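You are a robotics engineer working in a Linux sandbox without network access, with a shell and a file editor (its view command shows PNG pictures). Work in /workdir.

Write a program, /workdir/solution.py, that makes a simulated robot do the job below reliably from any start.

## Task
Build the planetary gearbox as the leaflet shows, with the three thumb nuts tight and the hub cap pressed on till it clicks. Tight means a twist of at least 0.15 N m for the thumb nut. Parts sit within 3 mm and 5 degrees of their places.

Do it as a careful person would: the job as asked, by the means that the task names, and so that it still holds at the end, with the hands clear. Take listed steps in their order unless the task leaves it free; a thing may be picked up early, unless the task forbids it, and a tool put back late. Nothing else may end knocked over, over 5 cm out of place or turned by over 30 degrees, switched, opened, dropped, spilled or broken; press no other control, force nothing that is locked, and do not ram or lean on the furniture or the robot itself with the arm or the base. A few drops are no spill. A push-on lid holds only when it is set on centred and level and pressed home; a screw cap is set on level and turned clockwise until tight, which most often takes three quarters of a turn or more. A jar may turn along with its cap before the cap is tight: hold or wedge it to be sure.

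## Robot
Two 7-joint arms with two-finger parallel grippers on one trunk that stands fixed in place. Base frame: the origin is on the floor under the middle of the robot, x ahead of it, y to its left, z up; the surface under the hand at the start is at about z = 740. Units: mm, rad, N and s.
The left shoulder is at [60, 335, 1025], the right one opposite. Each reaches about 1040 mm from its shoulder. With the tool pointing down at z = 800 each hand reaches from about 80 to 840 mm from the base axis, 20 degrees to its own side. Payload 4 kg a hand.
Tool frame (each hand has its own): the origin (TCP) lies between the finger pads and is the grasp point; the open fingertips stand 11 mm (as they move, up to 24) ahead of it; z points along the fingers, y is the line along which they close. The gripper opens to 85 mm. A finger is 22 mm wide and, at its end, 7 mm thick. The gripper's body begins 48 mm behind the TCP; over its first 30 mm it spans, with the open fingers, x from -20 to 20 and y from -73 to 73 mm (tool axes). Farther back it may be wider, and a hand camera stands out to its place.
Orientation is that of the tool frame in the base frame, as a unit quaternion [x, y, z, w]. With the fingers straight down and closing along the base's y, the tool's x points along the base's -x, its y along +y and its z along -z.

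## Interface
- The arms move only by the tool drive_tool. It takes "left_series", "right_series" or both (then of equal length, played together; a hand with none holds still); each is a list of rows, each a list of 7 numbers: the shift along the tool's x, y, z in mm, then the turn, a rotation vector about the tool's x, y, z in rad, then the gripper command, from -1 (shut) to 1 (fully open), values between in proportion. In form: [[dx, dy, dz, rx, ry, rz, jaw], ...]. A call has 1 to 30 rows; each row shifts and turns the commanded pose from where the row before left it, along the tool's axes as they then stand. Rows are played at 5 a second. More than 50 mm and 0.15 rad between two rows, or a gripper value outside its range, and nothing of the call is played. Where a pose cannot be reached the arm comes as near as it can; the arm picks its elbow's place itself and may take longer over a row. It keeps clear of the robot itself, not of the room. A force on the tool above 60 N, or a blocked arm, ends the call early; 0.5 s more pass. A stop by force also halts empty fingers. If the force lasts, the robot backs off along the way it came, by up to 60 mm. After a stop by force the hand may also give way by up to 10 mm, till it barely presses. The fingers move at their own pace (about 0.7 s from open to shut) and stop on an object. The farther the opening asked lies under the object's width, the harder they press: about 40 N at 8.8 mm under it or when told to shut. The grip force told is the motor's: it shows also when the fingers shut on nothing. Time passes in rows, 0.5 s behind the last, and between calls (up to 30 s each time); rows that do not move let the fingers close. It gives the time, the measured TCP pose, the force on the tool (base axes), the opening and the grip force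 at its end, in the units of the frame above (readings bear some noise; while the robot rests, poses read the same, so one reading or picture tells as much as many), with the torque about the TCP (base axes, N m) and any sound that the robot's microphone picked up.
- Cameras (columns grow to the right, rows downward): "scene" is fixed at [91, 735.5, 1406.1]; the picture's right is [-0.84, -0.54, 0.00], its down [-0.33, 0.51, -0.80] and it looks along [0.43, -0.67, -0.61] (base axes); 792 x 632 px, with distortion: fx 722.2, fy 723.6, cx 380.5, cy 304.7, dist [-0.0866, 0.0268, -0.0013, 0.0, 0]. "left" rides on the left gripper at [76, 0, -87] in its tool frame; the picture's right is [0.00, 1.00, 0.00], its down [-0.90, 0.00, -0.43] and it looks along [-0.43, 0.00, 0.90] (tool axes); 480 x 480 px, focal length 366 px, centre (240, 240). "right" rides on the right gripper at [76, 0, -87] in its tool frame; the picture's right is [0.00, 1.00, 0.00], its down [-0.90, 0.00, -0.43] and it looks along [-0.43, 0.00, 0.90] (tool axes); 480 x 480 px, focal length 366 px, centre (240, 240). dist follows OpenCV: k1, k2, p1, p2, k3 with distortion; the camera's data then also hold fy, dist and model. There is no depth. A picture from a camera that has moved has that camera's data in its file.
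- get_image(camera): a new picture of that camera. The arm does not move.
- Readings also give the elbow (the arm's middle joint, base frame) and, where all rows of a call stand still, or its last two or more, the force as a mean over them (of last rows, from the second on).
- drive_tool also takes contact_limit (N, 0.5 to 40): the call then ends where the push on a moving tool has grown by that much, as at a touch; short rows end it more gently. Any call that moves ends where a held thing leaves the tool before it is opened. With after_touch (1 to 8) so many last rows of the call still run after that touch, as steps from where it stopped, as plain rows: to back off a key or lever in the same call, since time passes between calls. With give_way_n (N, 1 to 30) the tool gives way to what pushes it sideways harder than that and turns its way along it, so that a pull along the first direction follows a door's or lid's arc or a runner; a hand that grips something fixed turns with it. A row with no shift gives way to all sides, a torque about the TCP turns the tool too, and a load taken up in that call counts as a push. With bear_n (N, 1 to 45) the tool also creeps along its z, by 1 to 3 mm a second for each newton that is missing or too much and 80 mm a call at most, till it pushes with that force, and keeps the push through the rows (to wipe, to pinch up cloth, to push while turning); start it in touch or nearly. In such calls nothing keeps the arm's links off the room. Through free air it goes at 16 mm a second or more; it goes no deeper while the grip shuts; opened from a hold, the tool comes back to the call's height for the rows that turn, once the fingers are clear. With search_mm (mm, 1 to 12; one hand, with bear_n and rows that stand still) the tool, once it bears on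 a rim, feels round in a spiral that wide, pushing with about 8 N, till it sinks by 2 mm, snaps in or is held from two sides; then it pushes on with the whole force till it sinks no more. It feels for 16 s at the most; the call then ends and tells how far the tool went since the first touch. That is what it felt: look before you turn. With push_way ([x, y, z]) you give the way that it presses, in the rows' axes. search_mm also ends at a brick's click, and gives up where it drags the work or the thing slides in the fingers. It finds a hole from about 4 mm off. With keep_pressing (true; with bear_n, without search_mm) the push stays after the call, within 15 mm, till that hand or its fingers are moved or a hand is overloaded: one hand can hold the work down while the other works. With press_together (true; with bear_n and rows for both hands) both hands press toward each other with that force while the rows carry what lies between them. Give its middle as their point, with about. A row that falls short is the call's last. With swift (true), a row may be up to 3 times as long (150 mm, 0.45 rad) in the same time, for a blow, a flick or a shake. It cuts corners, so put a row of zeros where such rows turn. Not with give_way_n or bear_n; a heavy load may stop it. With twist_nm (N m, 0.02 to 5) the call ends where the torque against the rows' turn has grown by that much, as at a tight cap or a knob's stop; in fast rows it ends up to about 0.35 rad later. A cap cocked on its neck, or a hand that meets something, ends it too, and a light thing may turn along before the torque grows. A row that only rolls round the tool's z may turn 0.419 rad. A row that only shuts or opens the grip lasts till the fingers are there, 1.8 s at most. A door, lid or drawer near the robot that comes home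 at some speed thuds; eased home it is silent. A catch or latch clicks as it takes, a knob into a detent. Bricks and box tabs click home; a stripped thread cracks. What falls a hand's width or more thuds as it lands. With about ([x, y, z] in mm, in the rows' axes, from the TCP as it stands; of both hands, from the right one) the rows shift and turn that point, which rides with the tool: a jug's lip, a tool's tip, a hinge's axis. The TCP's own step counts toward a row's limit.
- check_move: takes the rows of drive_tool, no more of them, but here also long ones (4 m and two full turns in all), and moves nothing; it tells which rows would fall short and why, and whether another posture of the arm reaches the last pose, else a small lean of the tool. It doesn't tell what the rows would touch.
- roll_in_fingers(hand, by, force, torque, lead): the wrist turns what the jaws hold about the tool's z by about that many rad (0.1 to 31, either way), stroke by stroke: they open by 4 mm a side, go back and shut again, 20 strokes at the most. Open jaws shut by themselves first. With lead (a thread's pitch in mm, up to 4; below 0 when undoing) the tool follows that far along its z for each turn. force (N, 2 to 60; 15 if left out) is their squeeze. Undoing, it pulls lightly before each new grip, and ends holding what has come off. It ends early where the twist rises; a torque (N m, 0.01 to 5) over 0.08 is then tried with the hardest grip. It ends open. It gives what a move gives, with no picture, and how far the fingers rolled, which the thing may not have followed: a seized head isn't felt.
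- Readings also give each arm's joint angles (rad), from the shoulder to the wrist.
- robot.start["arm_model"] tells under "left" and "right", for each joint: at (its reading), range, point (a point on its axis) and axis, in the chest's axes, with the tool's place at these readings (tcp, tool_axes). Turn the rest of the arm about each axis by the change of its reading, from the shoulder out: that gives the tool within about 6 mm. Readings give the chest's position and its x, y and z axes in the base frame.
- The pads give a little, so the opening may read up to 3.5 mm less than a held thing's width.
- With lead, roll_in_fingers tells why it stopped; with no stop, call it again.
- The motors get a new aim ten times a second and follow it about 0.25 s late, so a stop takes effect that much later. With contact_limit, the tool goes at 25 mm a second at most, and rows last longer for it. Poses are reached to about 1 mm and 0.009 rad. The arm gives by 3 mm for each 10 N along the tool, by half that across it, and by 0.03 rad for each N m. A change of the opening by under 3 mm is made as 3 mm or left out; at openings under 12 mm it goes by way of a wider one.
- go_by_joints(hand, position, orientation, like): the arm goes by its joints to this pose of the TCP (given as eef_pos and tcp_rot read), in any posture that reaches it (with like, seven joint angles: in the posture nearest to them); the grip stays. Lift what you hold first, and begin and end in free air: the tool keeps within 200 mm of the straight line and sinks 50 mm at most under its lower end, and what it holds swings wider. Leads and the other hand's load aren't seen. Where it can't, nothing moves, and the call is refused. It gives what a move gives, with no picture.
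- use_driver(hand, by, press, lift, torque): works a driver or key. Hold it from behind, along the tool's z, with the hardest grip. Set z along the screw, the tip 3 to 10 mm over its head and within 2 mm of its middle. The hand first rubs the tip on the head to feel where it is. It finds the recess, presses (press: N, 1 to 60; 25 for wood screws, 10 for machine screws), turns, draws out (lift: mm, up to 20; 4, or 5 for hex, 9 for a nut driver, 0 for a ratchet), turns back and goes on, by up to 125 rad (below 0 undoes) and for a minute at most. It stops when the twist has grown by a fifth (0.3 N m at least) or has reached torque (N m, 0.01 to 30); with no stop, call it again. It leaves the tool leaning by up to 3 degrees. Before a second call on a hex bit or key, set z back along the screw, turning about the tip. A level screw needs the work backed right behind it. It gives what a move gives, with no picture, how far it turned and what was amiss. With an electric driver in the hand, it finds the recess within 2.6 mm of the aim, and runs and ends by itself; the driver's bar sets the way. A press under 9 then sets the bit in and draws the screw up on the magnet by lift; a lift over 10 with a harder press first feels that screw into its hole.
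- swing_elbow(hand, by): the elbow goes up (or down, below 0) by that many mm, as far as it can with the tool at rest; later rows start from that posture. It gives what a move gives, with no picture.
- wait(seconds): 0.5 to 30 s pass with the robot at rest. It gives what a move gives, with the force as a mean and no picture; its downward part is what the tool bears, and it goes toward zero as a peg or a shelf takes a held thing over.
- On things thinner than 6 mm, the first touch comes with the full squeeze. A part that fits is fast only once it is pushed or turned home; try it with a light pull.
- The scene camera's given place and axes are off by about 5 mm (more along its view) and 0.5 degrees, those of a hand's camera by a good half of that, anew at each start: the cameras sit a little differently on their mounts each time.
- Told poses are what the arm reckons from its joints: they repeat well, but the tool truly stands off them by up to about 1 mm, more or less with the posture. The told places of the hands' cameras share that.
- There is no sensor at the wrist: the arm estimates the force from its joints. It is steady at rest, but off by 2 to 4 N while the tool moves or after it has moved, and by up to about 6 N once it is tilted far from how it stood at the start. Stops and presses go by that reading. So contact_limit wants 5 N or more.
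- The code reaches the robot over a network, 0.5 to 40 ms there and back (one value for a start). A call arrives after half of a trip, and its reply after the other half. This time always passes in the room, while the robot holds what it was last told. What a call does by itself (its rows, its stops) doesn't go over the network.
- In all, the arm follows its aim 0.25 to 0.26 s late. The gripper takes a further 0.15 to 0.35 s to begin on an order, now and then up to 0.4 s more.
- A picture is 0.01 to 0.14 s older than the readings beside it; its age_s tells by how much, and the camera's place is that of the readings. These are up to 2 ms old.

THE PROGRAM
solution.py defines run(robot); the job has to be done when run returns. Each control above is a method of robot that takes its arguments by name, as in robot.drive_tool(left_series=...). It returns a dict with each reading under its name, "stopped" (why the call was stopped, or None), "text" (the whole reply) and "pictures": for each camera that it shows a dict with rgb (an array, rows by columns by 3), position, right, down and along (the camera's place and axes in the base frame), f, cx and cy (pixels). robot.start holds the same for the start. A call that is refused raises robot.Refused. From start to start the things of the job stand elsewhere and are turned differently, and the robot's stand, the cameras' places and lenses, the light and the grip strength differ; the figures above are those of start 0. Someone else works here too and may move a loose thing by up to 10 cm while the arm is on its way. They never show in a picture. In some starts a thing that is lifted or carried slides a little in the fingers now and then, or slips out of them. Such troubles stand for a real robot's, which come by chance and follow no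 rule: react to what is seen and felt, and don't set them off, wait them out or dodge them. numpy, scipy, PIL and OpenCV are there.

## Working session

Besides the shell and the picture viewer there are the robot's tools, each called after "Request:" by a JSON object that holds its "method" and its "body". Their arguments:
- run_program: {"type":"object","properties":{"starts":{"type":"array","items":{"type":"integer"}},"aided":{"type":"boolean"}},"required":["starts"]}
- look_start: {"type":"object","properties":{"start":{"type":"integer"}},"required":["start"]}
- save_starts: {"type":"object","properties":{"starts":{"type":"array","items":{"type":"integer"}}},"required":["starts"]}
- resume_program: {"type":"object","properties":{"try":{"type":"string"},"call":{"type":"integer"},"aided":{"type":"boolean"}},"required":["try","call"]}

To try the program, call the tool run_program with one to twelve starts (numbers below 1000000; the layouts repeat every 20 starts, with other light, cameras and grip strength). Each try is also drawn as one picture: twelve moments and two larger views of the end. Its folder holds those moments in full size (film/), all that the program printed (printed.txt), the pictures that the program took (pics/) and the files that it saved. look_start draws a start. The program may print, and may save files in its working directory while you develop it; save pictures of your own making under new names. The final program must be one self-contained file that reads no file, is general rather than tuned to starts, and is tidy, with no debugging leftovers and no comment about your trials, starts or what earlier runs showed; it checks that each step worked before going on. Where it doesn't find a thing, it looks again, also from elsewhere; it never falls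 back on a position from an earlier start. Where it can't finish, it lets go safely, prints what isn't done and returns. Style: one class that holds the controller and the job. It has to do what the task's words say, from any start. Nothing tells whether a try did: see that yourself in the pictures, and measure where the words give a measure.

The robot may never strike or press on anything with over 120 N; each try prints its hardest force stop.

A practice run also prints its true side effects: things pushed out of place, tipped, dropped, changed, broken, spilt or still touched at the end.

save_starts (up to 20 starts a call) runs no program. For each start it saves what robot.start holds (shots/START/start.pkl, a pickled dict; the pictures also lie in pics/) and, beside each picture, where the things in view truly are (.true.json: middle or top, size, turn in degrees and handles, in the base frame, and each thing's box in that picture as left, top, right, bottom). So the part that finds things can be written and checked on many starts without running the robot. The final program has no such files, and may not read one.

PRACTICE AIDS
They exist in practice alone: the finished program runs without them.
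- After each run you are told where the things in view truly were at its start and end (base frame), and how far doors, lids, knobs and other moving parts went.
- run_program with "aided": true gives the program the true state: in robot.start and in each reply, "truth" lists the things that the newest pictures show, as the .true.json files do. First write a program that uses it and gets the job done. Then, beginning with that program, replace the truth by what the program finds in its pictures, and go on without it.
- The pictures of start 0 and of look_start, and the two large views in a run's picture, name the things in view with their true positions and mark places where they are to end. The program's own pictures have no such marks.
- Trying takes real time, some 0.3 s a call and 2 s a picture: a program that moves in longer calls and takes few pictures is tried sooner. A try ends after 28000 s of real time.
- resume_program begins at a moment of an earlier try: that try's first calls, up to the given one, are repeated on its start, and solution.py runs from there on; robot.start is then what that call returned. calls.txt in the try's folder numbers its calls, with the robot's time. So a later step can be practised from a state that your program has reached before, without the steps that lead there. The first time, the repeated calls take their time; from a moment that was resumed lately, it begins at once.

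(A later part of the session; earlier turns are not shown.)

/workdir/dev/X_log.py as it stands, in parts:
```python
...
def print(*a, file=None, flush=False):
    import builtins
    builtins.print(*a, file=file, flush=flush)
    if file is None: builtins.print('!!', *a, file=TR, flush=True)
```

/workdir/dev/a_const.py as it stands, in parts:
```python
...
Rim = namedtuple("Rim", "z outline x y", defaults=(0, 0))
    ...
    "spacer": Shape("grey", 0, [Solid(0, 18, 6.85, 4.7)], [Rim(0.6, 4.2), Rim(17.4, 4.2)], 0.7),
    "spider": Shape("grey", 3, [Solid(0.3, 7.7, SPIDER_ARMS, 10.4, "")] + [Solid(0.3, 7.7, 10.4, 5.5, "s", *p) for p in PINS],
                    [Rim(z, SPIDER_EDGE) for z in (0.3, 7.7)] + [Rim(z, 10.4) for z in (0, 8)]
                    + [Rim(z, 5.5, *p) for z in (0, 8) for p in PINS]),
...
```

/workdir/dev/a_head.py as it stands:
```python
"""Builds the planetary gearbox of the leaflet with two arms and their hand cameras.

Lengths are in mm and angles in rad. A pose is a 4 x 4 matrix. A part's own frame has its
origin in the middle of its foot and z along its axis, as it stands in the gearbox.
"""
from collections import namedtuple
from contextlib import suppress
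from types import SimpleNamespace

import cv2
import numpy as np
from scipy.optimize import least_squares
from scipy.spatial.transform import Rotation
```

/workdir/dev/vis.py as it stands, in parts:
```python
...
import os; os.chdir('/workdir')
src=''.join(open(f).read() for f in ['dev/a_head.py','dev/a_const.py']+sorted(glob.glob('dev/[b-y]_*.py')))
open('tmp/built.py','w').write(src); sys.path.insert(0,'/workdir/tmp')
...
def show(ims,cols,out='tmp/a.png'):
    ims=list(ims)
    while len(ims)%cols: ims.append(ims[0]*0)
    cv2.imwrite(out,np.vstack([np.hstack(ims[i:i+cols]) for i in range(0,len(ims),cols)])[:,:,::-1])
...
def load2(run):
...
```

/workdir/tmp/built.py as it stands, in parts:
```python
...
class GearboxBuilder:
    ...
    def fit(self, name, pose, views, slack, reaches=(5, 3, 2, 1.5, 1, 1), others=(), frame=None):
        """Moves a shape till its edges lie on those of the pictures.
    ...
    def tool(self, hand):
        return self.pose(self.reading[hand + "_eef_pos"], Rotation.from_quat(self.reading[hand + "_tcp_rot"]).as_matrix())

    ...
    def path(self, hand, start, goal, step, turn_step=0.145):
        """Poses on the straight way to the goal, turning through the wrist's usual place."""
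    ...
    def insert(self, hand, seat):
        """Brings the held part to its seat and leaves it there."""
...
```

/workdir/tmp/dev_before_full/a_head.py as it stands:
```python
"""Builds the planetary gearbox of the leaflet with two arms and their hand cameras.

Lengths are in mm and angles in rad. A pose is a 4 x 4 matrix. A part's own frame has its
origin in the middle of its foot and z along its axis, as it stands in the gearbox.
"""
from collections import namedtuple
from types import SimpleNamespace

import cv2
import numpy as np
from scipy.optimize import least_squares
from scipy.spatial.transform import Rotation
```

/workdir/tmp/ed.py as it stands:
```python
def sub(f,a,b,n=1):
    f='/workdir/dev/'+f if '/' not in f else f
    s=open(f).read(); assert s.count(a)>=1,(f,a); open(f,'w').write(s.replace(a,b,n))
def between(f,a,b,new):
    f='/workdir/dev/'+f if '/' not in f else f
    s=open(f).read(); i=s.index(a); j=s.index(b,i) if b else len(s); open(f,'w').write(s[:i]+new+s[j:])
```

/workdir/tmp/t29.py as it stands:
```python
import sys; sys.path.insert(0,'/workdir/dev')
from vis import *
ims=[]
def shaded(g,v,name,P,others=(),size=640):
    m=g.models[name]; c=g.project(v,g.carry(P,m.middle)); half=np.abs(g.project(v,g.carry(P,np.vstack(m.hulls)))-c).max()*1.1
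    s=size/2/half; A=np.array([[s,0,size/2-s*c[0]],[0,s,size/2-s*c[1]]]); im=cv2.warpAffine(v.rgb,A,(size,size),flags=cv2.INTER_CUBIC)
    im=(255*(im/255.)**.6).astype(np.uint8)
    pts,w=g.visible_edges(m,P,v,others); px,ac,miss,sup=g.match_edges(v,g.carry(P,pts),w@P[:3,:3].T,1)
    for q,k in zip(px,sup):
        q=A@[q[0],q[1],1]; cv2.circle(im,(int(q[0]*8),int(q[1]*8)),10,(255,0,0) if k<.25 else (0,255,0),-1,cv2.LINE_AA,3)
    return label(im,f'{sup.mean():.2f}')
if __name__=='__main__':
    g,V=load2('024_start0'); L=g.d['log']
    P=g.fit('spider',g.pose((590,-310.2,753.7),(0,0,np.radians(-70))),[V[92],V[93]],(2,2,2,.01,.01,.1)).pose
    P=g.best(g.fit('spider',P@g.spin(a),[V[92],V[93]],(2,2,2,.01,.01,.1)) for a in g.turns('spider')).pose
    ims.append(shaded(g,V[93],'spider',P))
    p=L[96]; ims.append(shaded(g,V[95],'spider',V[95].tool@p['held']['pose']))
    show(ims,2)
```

View /workdir/tmp/a.png

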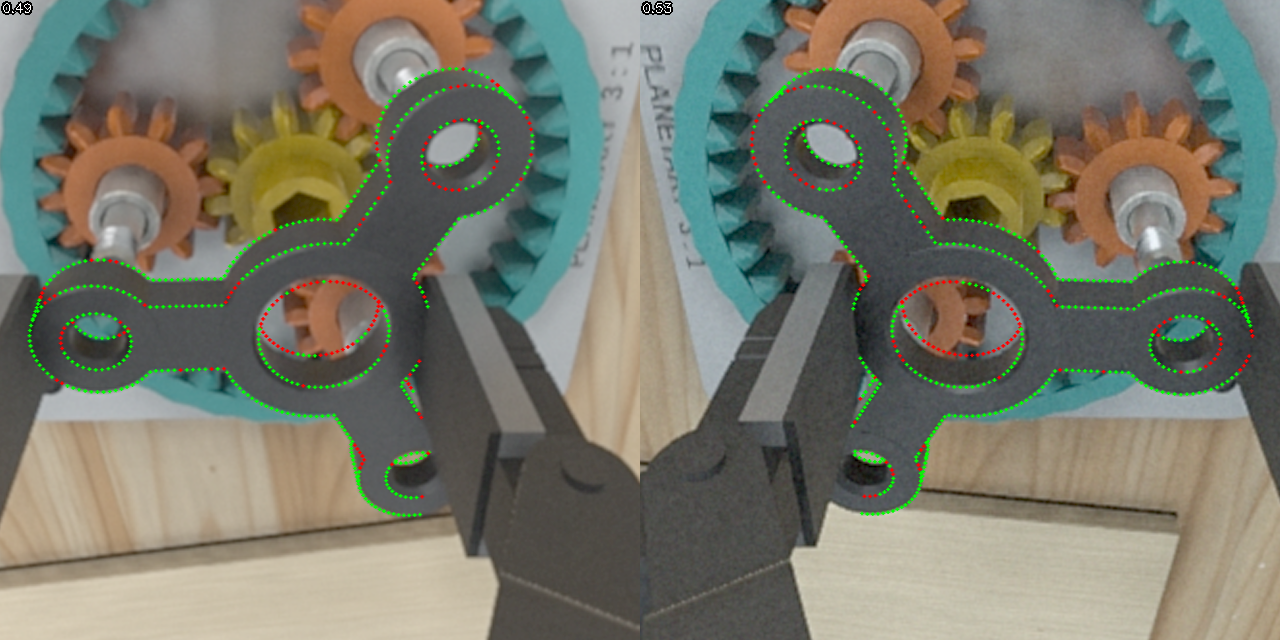

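```bash
cd /workdir && python3 - <<'EOF'
import sys; sys.path.insert(0,'tmp')
from ed import sub
sub('a_const.py','SPIDER_ARMS, 10.4, ""','SPIDER_ARMS, 11, ""')
sub('a_const.py','[Rim(z, 10.4) for z in (0, 8)]','[Rim(z, 11) for z in (0.4, 7.6)]')
EOF
cat > tmp/stats.py <<'EOF'
import sys,re,collections,numpy as np
S=collections.defaultdict(list)
for r in sys.argv[1:]:
    name=None
    for l in open(f'{r}/trace.txt'):
        if re.fullmatch(r'[a-z]+\n',l): name=l.strip()
        m=re.match(r'  (inspect|held|review) .* s(\d\.\d+)',l)
        if m: S[name,m[1]].append(float(m[2]))
        m=re.match(r'  lower gap (\S+)',l)
        if m: S[name,'gap'].append(float(m[1]))
for n in dict.fromkeys(k[0] for k in S):
    print(n.ljust(8),*(f"{k} {min(S[n,k]):.2f}/{np.median(S[n,k]):.2f}" for k in ('inspect','held','review') if S[n,k]), 'gaps',np.round(sorted(S[n,'gap'])[::-1][:12],1).tolist(),len(S[n,'gap']))
EOF
python3 tmp/stats.py runs/024*; cat > tmp/t31.py <<'EOF'
import sys; sys.path.insert(0,'/workdir/dev')
from vis import *
from t29 import shaded
ims=[]
g,V=load2('024_start0'); L=g.d['log']
for name in ('sun','planet','ring','nut','wheel','cap'):
    i=[k for k,p in enumerate(L) if p['tag'][0]==name and 'sight' in p['tag']][0]
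    v=V[i]; P=v.tool@L[i+1]['held']['pose']
    f=g.fit(name,P,[v],(1,1,1,.02,.02,.05))
    ims.append(shaded(g,v,name,f.pose,size=480))
show(ims,3)
EOF
python3 tmp/t31.py
```

```text
bearing  inspect 0.70/0.84 held 0.45/0.63 review 0.56/0.66 gaps [5.3, 1.3, 1.3, 1.1, 1.0, 0.9, 0.9, 0.8, 0.7, 0.7, 0.6, 0.5] 21
sun      inspect 0.50/0.57 held 0.43/0.51 review 0.53/0.59 gaps [5.6, 1.0, 0.6, 0.3, 0.2, -0.4] 6
planet   inspect 0.53/0.58 held 0.42/0.48 review 0.52/0.56 gaps [1.2, 0.8, 0.8, 0.4, 0.4, 0.4, 0.3, 0.3, 0.3, 0.3, 0.2, 0.0] 15
ring     inspect 0.57/0.60 held 0.41/0.46 review 0.52/0.57 gaps [0.4, 0.3, 0.0, -0.2, -0.3] 5
spacer   inspect 0.56/0.65 held 0.45/0.57 review 0.56/0.68 gaps [32.8, 23.7, 0.9, 0.5, 0.4, 0.4, 0.4, 0.4, 0.3, 0.2, 0.2, -0.2] 17
spider   inspect 0.48/0.50 held 0.34/0.38 review 0.41/0.45 gaps [15.1, 1.6, 0.8, 0.7, 0.2, 0.0] 6
nut      inspect 0.43/0.60 held 0.60/0.66 review 0.65/0.72 gaps [8.4, 8.2, 8.1, 8.0, 8.0, 8.0, 7.9, 7.8, 7.6, 7.6, 7.5, 7.4] 17
wheel    inspect 0.57/0.63 held 0.59/0.64 review 0.64/0.67 gaps [8.5, 8.1, 0.4, 0.1, 0.0, -0.1, -0.1] 7
cap      inspect 0.56/0.61 held 0.55/0.60 review 0.62/0.65 gaps [0.4, 0.3, 0.2, -0.2, -0.4] 5
```

View /workdir/tmp/a.png

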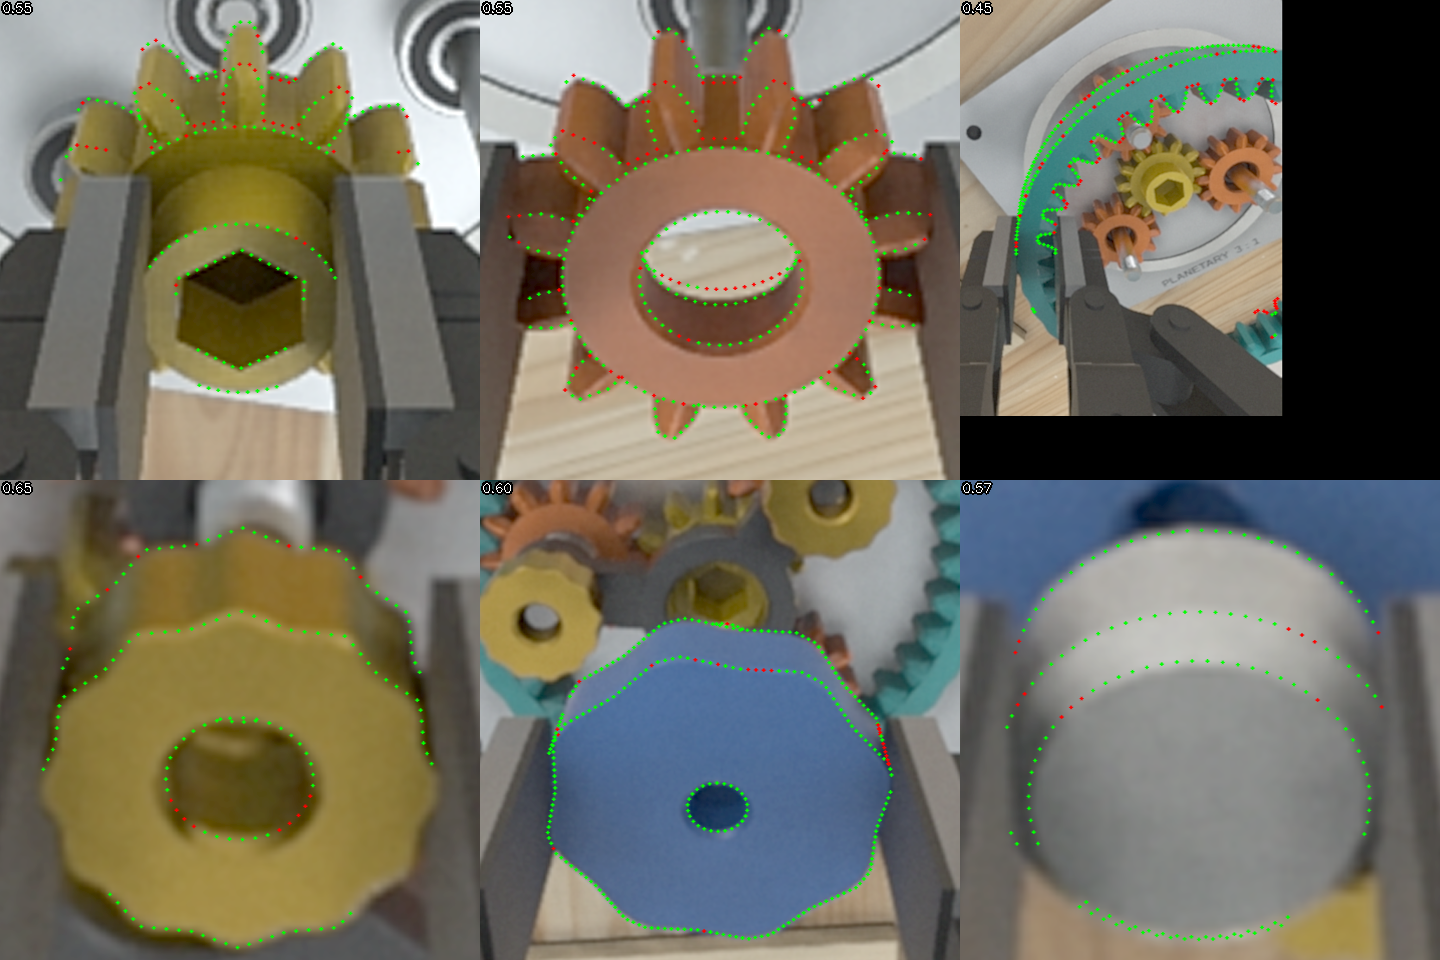

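```bash
cd /workdir && grep -B3 -A3 -E 'lower gap 8\.[1-9]' runs/024_start*/trace.txt | grep -v wheel | cut -c6-150 | head -50; sed -n '217,232p' runs/024_start17/trace.txt | cut -c1-200;  grep -h 'inspect.*s0.4' runs/024*/trace.txt
```

```text
024_start13/trace.txt-  plan right seats cost 1.1/0.3 open 63 turn [-0.  0.  2.] in tool [ 0.    0.   58.35] 
024_start13/trace.txt-  pick v224 True w 49.7 grip 28.7
024_start13/trace.txt-  held v225 shift [-0.37 -0.21  0.09] turn [ 0.  -0.3 -0.1] s0.63 
024_start13/trace.txt:  lower gap 8.1 [-0.36  0.37] [0.26 0.49] turn [-0. -0. -4.]
024_start13/trace.txt-  lower gap -0.1 [-0.04  0.41] [-0.37  1.03] turn [ 0. -0. 60.]
024_start13/trace.txt-  wriggle gap -0.1
024_start13/trace.txt-  held v226 shift [-0.19 -0.07 -0.05] turn [ 0.1 -0.3  0.4] s0.65 

024_start17/trace.txt-  plan right seats cost 0.0/0.0 open 63 turn [-0.  0.  1.] in tool [ 0.    0.   58.35] 
024_start17/trace.txt-  pick v223 True w 49.6 grip 37.7
024_start17/trace.txt-  held v224 shift [-0.09  0.09  0.06] turn [-0.  -0.   0.2] s0.66 
024_start17/trace.txt:  lower gap 8.5 [0.3  0.12] [ 0.5  -0.13] turn [0. 0. 4.]
024_start17/trace.txt-  lower gap 0.1 [0.28 0.01] [-0.03 -0.04] turn [ 0.  0. 12.]
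024_start17/trace.txt-  wriggle gap 0.1
024_start17/trace.txt-  held v225 shift [-0.27 -0.01  0.04] turn [ 0.  -0.3 -0. ] s0.66 

024_start3/trace.txt-  plan right seats cost 0.3/0.1 open 38 turn [-0.  0.  0.] in tool [ 0.    0.   29.39] 
024_start3/trace.txt-  pick v169 True w 24.8 grip 25.0
024_start3/trace.txt-  held v170 shift [-0.38  0.1   0.12] turn [ 0.  -0.2 -0.2] s0.60 
024_start3/trace.txt:  lower gap 8.2 [0.24 0.27] [0.12 0.07] turn [ 0. -0. 82.]
024_start3/trace.txt-  held v171 shift [-0.13 -0.04  0.1 ] turn [-0.  -0.2  1.2] s0.65 
024_start3/trace.txt-  lower gap 7.6 [-0.34  0.17] [-0.09 -0.18] turn [ 0.  0. 82.]
024_start3/trace.txt-  held v172 shift [ 0.07 -0.02  0.07] turn [ 0.  -0.3 -0.6] s0.69 

024_start8/trace.txt-  plan left seats cost 0.8/0.6 open 38 turn [ 0.  0. -0.] in tool [-0.   -0.   29.39] 
024_start8/trace.txt-  pick v156 True w 24.8 grip 37.9
024_start8/trace.txt-  held v157 shift [-0.02  0.09  0.24] turn [ 0.   0.4 -0.7] s0.67 
024_start8/trace.txt:  lower gap 8.4 [-0.43 -0.07] [-0.18 -0.03] turn [  0.   0. 124.]
024_start8/trace.txt-  held v158 shift [ 0.06 -0.06  0.15] turn [-0.  -0.1  0.4] s0.69 
024_start8/trace.txt-  lower gap 8.0 [-0.31  0.55] [-0.42  0.21] turn [  0.   0. 124.]
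024_start8/trace.txt-  held v159 shift [ 0.01 -0.02  0.1 ] turn [-0.  -0.2  0. ] s0.72 

024_start8/trace.txt-  plan right seats cost 2.3/1.7 open 38 turn [-0.  0. -2.] in tool [ 0.    0.   29.39] 
024_start8/trace.txt-  pick v183 True w 24.8 grip 37.6
024_start8/trace.txt-  held v184 shift [-0.44  0.05  0.04] turn [ 0.  -0.3 -0.5] s0.62 
024_start8/trace.txt:  lower gap 8.1 [-0.01  0.45] [-0.12  0.13] turn [ 0.  0. 94.]
024_start8/trace.txt-  held v185 shift [0.02 0.02 0.02] turn [ 0.  -0.2  0.5] s0.66 
024_start8/trace.txt-  review v186 SEATED [ 0.34 -0.42  6.25] tilt 0.8 s0.70 [20, 26, 24, 28]
024_start8/trace.txt-== f15 call 740 t942 real 1345
== 15 call 648 t821 real 1173
nut
  inspect v172 [ 305. -370.  756.] [ 298.   -370.83  758.93] tilt 139 s0.43
  plan right SHIFT cost 22.2/1.5 open 38 turn [ -7.  34. -99.] in tool [-2.22  0.   17.23] to [ 314.99 -104.99  752.43] r[-101.2   27.1   90.7] turn [23.  9. 44.] 2s
  pick v173 True w 24.9 grip 38.1
  inspect v175 [ 315. -105.  760.] [301.6  -93.26 752.78] tilt 90 s0.53
  plan right SHIFT cost 10.7/3.7 open 38 turn [ -19.   37. -131.] in tool [-11.55   0.    25.79] to [610. -80. 740.] r[  0.   0. 150.] turn [57. -0. -0.] 4s
  pick v176 True w 24.9 grip 37.4
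  inspect v178 [610. -80. 748.] [609.68 -78.62 739.06] tilt 0 s0.61
  plan right seats cost 0.1/0.1 open 38 turn [-0. -0. -1.] in tool [ 0.    0.   29.39] 
  pick v179 True w 24.9 grip 37.1
  held v180 shift [-0.27 -0.06  0.07] turn [-0.  -0.  -0.5] s0.63 
  lower gap 6.7 [-0.24  0.06] [-0.21 -0.56] turn [ 0.  0. 81.]
  held v181 shift [-0.07 -0.02  0.06] turn [-0.  0. -0.] s0.68 
  plate v182 [-4.28  3.27 -0.47] [ 0.01 -0.01 -1.34] True
  review v182 SEATED [-0.04  0.01  6.49] tilt 0.3 s0.77 [11, 5, 3, 6]
  inspect v93 [ 590. -309.  756.] [ 590.01 -310.19  753.69] tilt 0 s0.48
  inspect v172 [ 305. -370.  756.] [ 298.   -370.83  758.93] tilt 139 s0.43
```

```bash
cd /workdir; ls dev tmp; wc -l dev/*.py; cat dev/build.sh
```

```text
dev:
E1.py
E2.py
E3.py
E4.py
E5.py
E6.py
E7.py
E8.py
E9.py
F.py
R.py
X_log.py
a_const.py
a_head.py
b_geom.py
base.py
build.sh
c_fit.py
d_move.py
e_survey.py
f_room.py
g_pick.py
h_place.py
i_fasten.py
j_job.py
resume.sh
vis.py
z_tail.py

tmp:
R.pkl
a.png
b.png
built.py
calls.py
dev_before_full
e1.py
ed.py
elbow.py
f.sh
m0.png
m1.png
map_013_start12.pkl
map_013_start6.pkl
map_013_start7.pkl
maps.py
mos.py
o.txt
rect.py
rp.py
stats.py
sv.py
t1.py
t10.py
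t11.py
t12.py
t13.py
t2.py
t20.py
t21.py
t22.py
t23.py
t24.py
t25.py
t26.py
t27.py
t28.py
t29.py
t3.py
t30.py
t31.py
t4.py
t5.py
t6.py
t7.py
t8.py
t9.py
    13 dev/E1.py
    32 dev/E2.py
    25 dev/E3.py
    13 dev/E4.py
    27 dev/E5.py
    23 dev/E6.py
    65 dev/E7.py
    51 dev/E8.py
    40 dev/E9.py
     9 dev/F.py
    16 dev/R.py
   162 dev/X_log.py
   162 dev/a_const.py
    14 dev/a_head.py
   106 dev/b_geom.py
    36 dev/base.py
   162 dev/c_fit.py
   198 dev/d_move.py
   299 dev/e_survey.py
   100 dev/f_room.py
   176 dev/g_pick.py
   141 dev/h_place.py
   144 dev/i_fasten.py
   107 dev/j_job.py
    81 dev/vis.py
     4 dev/z_tail.py
  2206 total
#!/bin/sh
# usage: build.sh [experiment file]; without one builds the final program
cd /workdir
if [ -n "$1" ]; then cat dev/a_head.py dev/a_const.py $(LC_ALL=C ls dev/[b-u]_*.py) dev/X_log.py "$@" > solution.py
else cat dev/a_head.py dev/a_const.py $(LC_ALL=C ls dev/[b-u]_*.py) dev/z_tail.py > solution.py; fi
python3 -m py_compile solution.py
```

```bash
cd /workdir; cat dev/a_head.py dev/a_const.py dev/b_geom.py
```

```text
"""Builds the planetary gearbox of the leaflet with two arms and their hand cameras.

Lengths are in mm and angles in rad. A pose is a 4 x 4 matrix. A part's own frame has its
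origin in the middle of its foot and z along its axis, as it stands in the gearbox.
"""
from collections import namedtuple
from contextlib import suppress
from types import SimpleNamespace

import cv2
import numpy as np
from scipy.optimize import least_squares
from scipy.spatial.transform import Rotation

Lobed = namedtuple("Lobed", "count corners")  # the corners of one lobe, as (degrees, radius)
# edges names those of a solid's outer edges that show in pictures: (f)oot, (t)op, (s)ides
Solid = namedtuple("Solid", "foot top outer inner edges x y", defaults=(0, "fts", 0, 0))
Rim = namedtuple("Rim", "z outline x y", defaults=(0, 0))
# fold: in how many turns about its axis a shape looks the same (0: in all)
Shape = namedtuple("Shape", "colour fold solids rims gap", defaults=((), 1.0))
Fit = namedtuple("Fit", "pose support count")
Part = namedtuple("Part", "name pose support")
# band: the heights where the pads may bear; levels: those that the fingertips may go down to;
# fold and phase (degrees): the ways round the part's axis; middle: how far from that axis;
# ledge: the height of what stands out under the band
Grip = namedtuple("Grip", "width band levels fold phase middle ledge", defaults=(24, 0, 0, -np.inf))
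# tool is the tool's pose in the part's frame
Hold = namedtuple("Hold", "hand tool width opening cost")
# goal is the pose to which the part is carried: its seat, or else a better place on the table
Plan = namedtuple("Plan", "cost part hold goal seats")
# entry: the height where the part meets its pin or hole; across and period (degrees): how the fingers may stand
# play: how far above its seat the part may stand when it is let go
Seat = namedtuple("Seat", "name x y z entry across period play", defaults=(0, 0, 3.0))

UP = np.array([0.0, 0.0, 1.0])
TABLE = 740.0
BOARD_TOP = TABLE + 9
SIDE = {"left": 1, "right": -1}
OTHER = {"left": "right", "right": "left"}

# The robot
DOWN = np.diag([-1.0, 1.0, -1.0, 1.0])
FINGER_REACH = ((0, 21, 34, 51, 68, 85), (24.2, 24.2, 23.2, 20.7, 17.0, 11.0))
CAMERA_PLACE = (76.3, 0.0, -87.2)
CAMERA_AXES = ((0, -0.9024, -0.4309), (1, 0, 0), (0, -0.4309, 0.9024))
SHOULDER = (60.0, 335.0, 1025.0)
RESTING_JOINTS = [-0.16, 0.0, 0.0, 1.9, 0.0, 1.25, 1.73]
WRIST_BEHIND_TCP = 309.4
UPPER_ARM, FOREARM = 420.7, 314.3
HAND_BODY = [((-20, -73, -78), (20, 73, -48)), ((55, -19, -110), (100, 19, -84)), ((-57, -38, -125), (40, 38, -86)),
             ((-40, -45, -170), (82, 45, -140))]
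WRIST = ((-50, -50, -370), (50, 50, -170))

# Pictures and maps
FAINT_EDGE = 0.03
SEEN = 0.35  # the least support of a shape that is really there
MAP_CORNER, MAP_CELL, MAP_SIZE = np.array([150.0, -860.0]), 2.0, (400, 860)

# Handling
TRIES = 10
LEVEL = np.radians(7)
APPROACH = 36.0
HOVER = 64.0
NUDGES = ((0, 0), (0, 0), (0.7, 0), (-0.7, 0), (0, 0.7), (0, -0.7), (1.4, 0), (-1.4, 0))
WRIGGLES = {"planet": (0.12, -0.24, -0.12, 0.48, -0.24), "ring": (0.04, -0.08, -0.04, 0.16, -0.08), "wheel": (0.14,) * 9}
THREAD_PITCH = 1.25
STROKE = np.radians(210)
TIGHT = 0.15  # N m
NUT_PRESS, CAP_PRESS = 45.0, 32.0  # N
ARM_GIVE = 36.0  # how far the aim may lie under the pressing tool before the arm counts as blocked

# The things of the job
PINS = [(36 * np.cos(a), 36 * np.sin(a)) for a in np.radians([90, 210, 330])]
SCREWS = [(x, y) for x in (-65, 65) for y in (-65, 65)]
PLATE_EDGE = Lobed(4, [(41.08, 103.48), (43.6, 105.86), (46.4, 105.86), (48.92, 103.48)])
BOARD_EDGE = Lobed(2, [(42.955, 198.12), (137.045, 198.12)])
TEETH = Lobed(12, [(-7.9, 14.5), (-6.6, 17.7), (-2.4, 20.7), (2.4, 20.7), (6.6, 17.7), (7.9, 14.5)])
RING_TEETH = Lobed(36, [(-3.5, 57.3), (-2.5, 53.8), (-1.0, 51.2), (1.0, 51.2), (2.5, 53.8), (3.5, 57.3)])
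SOCKET = Lobed(6, [(0, 7.2)])
KNURL = Lobed(12, [(-15, 11.6), (0, 12.5)])
WHEEL_EDGE = Lobed(8, [(-22.5, 22.9), (-12, 23.7), (-4, 24.9), (4, 24.9), (12, 23.7)])
SPIDER_HUB = [(a, 17) for a in np.linspace(111.4, 188.6, 9)]
SPIDER_BOSS = 36j + 10.4j * np.exp(1j * np.radians(np.arange(-143, 144, 11)))
SPIDER_ARMS = Lobed(3, [(77.5, 28.5), (102.5, 28.5)] + SPIDER_HUB)
SPIDER_EDGE = Lobed(3, [(np.angle(p, deg=True), abs(p)) for p in SPIDER_BOSS] + SPIDER_HUB)
SHAPES = {
    "plate": Shape("grey", 1, [Solid(0, 7.6, PLATE_EDGE, 0, "t")] + [Solid(8, 50, 3.8, 0, "s", *p) for p in PINS],
                   [Rim(9.9, 65.15), Rim(9.9, 58.15), Rim(16.1, 2.8)] + [Rim(7.0, 4.2, *p) for p in SCREWS]
                   + [Rim(52, 2.95, *p) for p in PINS] + [Rim(8.6, 6.3, *p) for p in PINS + [(0, 0)]], 2.0),
    "board": Shape("wood", 2, [Solid(0, 9, BOARD_EDGE, 0, "t")], (), 5.0),
    "bearing": Shape("grey", 0, [Solid(0, 7, 10.9, 4.6, "s")],
                     [Rim(z, r) for z in (0, 7) for r in (10.55, 9.35, 6.2, 4.6)], 0.8),
    "sun": Shape("yellow", 6, [Solid(0, 7, 14.3, 11, "f"), Solid(7, 13.9, 14.6, 0, "t"), Solid(1.5, 12, TEETH, 14, "ft"),
                               Solid(14, 25, 10.1, SOCKET, "ts")], [Rim(0, 11), Rim(25, SOCKET)]),
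    "planet": Shape("orange", 12, [Solid(0, 7, 14.3, 11, "f"), Solid(7, 13.9, 14.6, 7.9, "t"), Solid(1.5, 12, TEETH, 14, "ft")],
                    [Rim(0, 11), Rim(6.8, 7.8), Rim(13.3, 7.55)]),
    "ring": Shape("teal", 36, [Solid(0, 13.6, 64.4, 57.5, "ft"), Solid(0.8, 13.2, 60, RING_TEETH, "")],
                  [Rim(0.8, RING_TEETH), Rim(13.2, RING_TEETH)], 1.5),
    "spacer": Shape("grey", 0, [Solid(0, 18, 6.85, 4.7)], [Rim(0.6, 4.2), Rim(17.4, 4.2)], 0.7),
    "spider": Shape("grey", 3, [Solid(0.3, 7.7, SPIDER_ARMS, 11, "")] + [Solid(0.3, 7.7, 10.4, 5.5, "s", *p) for p in PINS],
                    [Rim(z, SPIDER_EDGE) for z in (0.3, 7.7)] + [Rim(z, 11) for z in (0.4, 7.6)]
                    + [Rim(z, 5.5, *p) for z in (0, 8) for p in PINS]),
    "nut": Shape("yellow", 12, [Solid(0, 4, 8, 5, "fs"), Solid(4, 14.1, KNURL, 5)], [Rim(0.6, 4.55), Rim(13.4, 4.55)], 0.8),
    "wheel": Shape("blue", 8, [Solid(0, 11, 6.5, 0, "fs"), Solid(11, 35, 7.8, 0, "fs"), Solid(35.3, 46.8, WHEEL_EDGE, 4.7)],
                   [Rim(46.3, 4.25)]),
    "cap": Shape("grey", 0, [Solid(0.6, 5, 3.9, 0, "s"), Solid(5, 13.3, 11), Solid(13.3, 15.2, 9.2, 0, "t")], [Rim(0, 3.3)], 0.8),
}
TWO_FACED = ("bearing", "ring", "spacer", "spider")
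GRIPS = {
    "bearing": Grip(22, (0.5, 6.5), (1.5,)),
    "sun": Grip(20, (14.5, 24.5), (15.5, 17.5), ledge=14.5),
    "planet": Grip(40.2, (2, 12), (3.5, 6), 12, 15),
    "ring": Grip(14, (1, 13), (3,), 36, 0, 57.8),
    "spacer": Grip(14, (1, 17), (10,)),
    "spider": Grip(63.5, (0.5, 7.5), (1.5,), 3, 0, 15.25),
    "nut": Grip(25, (4.5, 13.5), (5.5, 7.5)),
    "wheel": Grip(50, (36, 46), (37.5,)),
    "cap": Grip(22, (5.5, 13), (6.5,)),
}
# The least, the usual and the largest area in mm² of a part's patch in a picture from above
AREAS = {"bearing": (250, 400, 650), "sun": (650, 1150, 1900), "planet": (400, 1050, 1800), "ring": (5000, 14400, 20000),
         "spacer": (50, 170, 420), "spider": (1300, 2400, 3500), "nut": (230, 470, 750), "wheel": (650, 2100, 3200),
         "cap": (170, 400, 650)}
TALLEST = {"grey": 31, "yellow": 40, "orange": 42, "teal": 26, "blue": 60}
LEAFLET = [
    Seat("bearing", 0, 0, 9.5, 16, 0, 60),
    *[Seat("bearing", *pin, 9.5, 52, 120 * k, 180) for k, pin in enumerate(PINS)],
    Seat("sun", 0, 0, 9.5, 16.5),
    *[Seat("planet", *pin, 9.5, 23.5, 120 * k, 180) for k, pin in enumerate(PINS)],
    Seat("ring", 0, 0, 10, 23.5, 30, 120),
    *[Seat("spacer", *pin, 16.5, 52, 120 * k, 180) for k, pin in enumerate(PINS)],
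    Seat("spider", 0, 0, 34.5, 52),
    *[Seat("nut", *pin, 42.8, 52, play=8.2) for pin in PINS],
    Seat("wheel", 0, 0, 24, 34.5),
    Seat("cap", 0, 0, 66.5, 71, play=3.6),
]
# Pegs and holders of the parts boards, from a board's middle
FIXTURES = {
    "left": [(-105, y) for y in (-90, -30, 30, 90)] + [(35, y) for y in (-70, 10, 90)],
    "right": [(-110, y) for y in (-85, -20, 40, 100)] + [(-30, -85), (88, -78)],
}


class Setback(Exception):
    """A step went wrong and can be tried anew."""


class Unfinished(Exception):
    """The job cannot go on."""


class GearboxBuilder:
    """The controller of both arms and the job."""

    def __init__(self, robot):
        self.robot = robot
        self.reading = robot.start
        self.models = {name: self.model(shape) for name, shape in SHAPES.items()}
        self.nominal_mount = self.pose(CAMERA_PLACE, Rotation.from_matrix(CAMERA_AXES).as_matrix())
        self.mount = dict.fromkeys(SIDE, self.nominal_mount)
        self.aim = {hand: self.tool(hand) for hand in SIDE}
        self.opening = dict.fromkeys(SIDE, 85.0)
        self.wood = {}
        self.plate = None
        self.boards = []
        self.ground = np.full(MAP_SIZE, TABLE, np.float32)
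        self.clutter = self.ground.copy()
        self.top_of_table = np.ones(MAP_SIZE, bool)
        self.table_ends = (-np.inf, np.inf)
        self.sightings = []
        self.built = []
        self.working = "left"
        self.held = None
        self.bad_grasps = []
        self.clicked = False

    # ------------------------------------------------------------------ geometry

    @staticmethod
    def pose(shift=(0, 0, 0), turn=(0, 0, 0)):
        """The pose with this origin and this rotation (a vector or a matrix)."""
        turn = np.asarray(turn, float)
        out = np.eye(4)
        out[:3, :3] = turn if turn.ndim == 2 else cv2.Rodrigues(turn)[0]
        out[:3, 3] = shift
        return out

    @classmethod
    def spin(cls, angle):
        return cls.pose(turn=(0, 0, angle))

    @staticmethod
    def rotvec(matrix):
        return Rotation.from_matrix(matrix[..., :3, :3]).as_rotvec()

    @classmethod
    def apart(cls, a, b):
        """How far two poses lie apart, with a turn counted at a lever of 100 mm."""
        between = np.linalg.inv(a) @ b
        return np.linalg.norm(between[:3, 3]) + 100 * np.linalg.norm(cls.rotvec(between))

    @staticmethod
    def beside(a, b):
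        """How far two places lie apart as seen from above."""
        return np.linalg.norm(a[..., :2] - b[..., :2], axis=-1)

    @staticmethod
    def carry(pose, points):
        return np.asarray(points, float) @ pose[:3, :3].T + pose[:3, 3]

    @staticmethod
    def carry_all(poses, points):
        return points @ np.swapaxes(poses[:, :3, :3], 1, 2) + poses[:, None, :3, 3]

    @staticmethod
    def corners(low, high):
        return np.array(np.meshgrid(*zip(low, high))).reshape(3, -1).T

    @staticmethod
    def wrap(angle, period=2 * np.pi):
        return (angle + period / 2) % period - period / 2

    @staticmethod
    def tilt(pose):
        return np.arccos(np.clip(pose[2, 2], -1, 1))

    @staticmethod
    def yaw(pose):
        return np.arctan2(pose[1, 0] - pose[0, 1], pose[0, 0] + pose[1, 1])

    @staticmethod
    def polygon(outline):
        """The corners of a radius or of a Lobed outline."""
        if isinstance(outline, Lobed):
            angle = np.radians([a + 360 * k / outline.count
                                for k in range(outline.count) for a, _ in outline.corners])
            radius = np.tile([r for _, r in outline.corners], outline.count)
        else:
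            angle, radius = np.linspace(0, 2 * np.pi, 72, endpoint=False), outline
        return np.c_[radius * np.cos(angle), radius * np.sin(angle)]

    @classmethod
    def along_outline(cls, outline, gap):
        """Evenly spaced points on an outline, and its direction there."""
        corners = cls.polygon(outline)
        sides = np.roll(corners, -1, 0) - corners
        length = np.linalg.norm(sides, axis=1)
        ends = np.cumsum(length)
        count = max(12, int(ends[-1] / gap))
        at = (np.arange(count) + 0.5) * ends[-1] / count
        k = np.searchsorted(ends, at)
        way = sides[k] / length[k, None]
        return corners[k] + way * (at - ends[k] + length[k])[:, None], way

    @classmethod
    def radii(cls, outline):
        """An outline's radius for each whole degree from -180 to 180."""
        points, _ = cls.along_outline(outline or 1e-3, 0.1)
        return np.interp(np.arange(-180, 181), np.degrees(np.arctan2(points[:, 1], points[:, 0])),
                         np.linalg.norm(points, axis=1), period=360)

    @classmethod
    def model(cls, shape):
        """What the camera can see of a shape: points on its edges, and its solids."""
        rims = [Rim(z, s.outer, s.x, s.y) for s in shape.solids
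                for z, key in ((s.foot, "f"), (s.top, "t")) if key in s.edges]
        points, ways = [], []
        for rim in rims + list(shape.rims):
            xy, way = cls.along_outline(rim.outline, shape.gap)
            points.append(np.c_[xy + (rim.x, rim.y), np.full(len(xy), rim.z)])
            ways.append(np.c_[way, np.zeros(len(xy))])
        hulls = []
        for s in shape.solids:
            xy = cls.along_outline(s.outer, 4.0)[0] + (s.x, s.y)
            hulls.append(np.vstack([np.c_[xy, np.full(len(xy), z)] for z in (s.foot, s.top)]))
        height = max(s.top for s in shape.solids)
        return SimpleNamespace(
            shape=shape, points=np.vstack(points), ways=np.vstack(ways), hulls=hulls,
            tables=[(s, cls.radii(s.outer), cls.radii(s.inner)) for s in shape.solids],
            height=height, middle=np.array([0, 0, height / 2]),
            radius=max(np.linalg.norm(h[:, :2], axis=1).max() for h in hulls))
```

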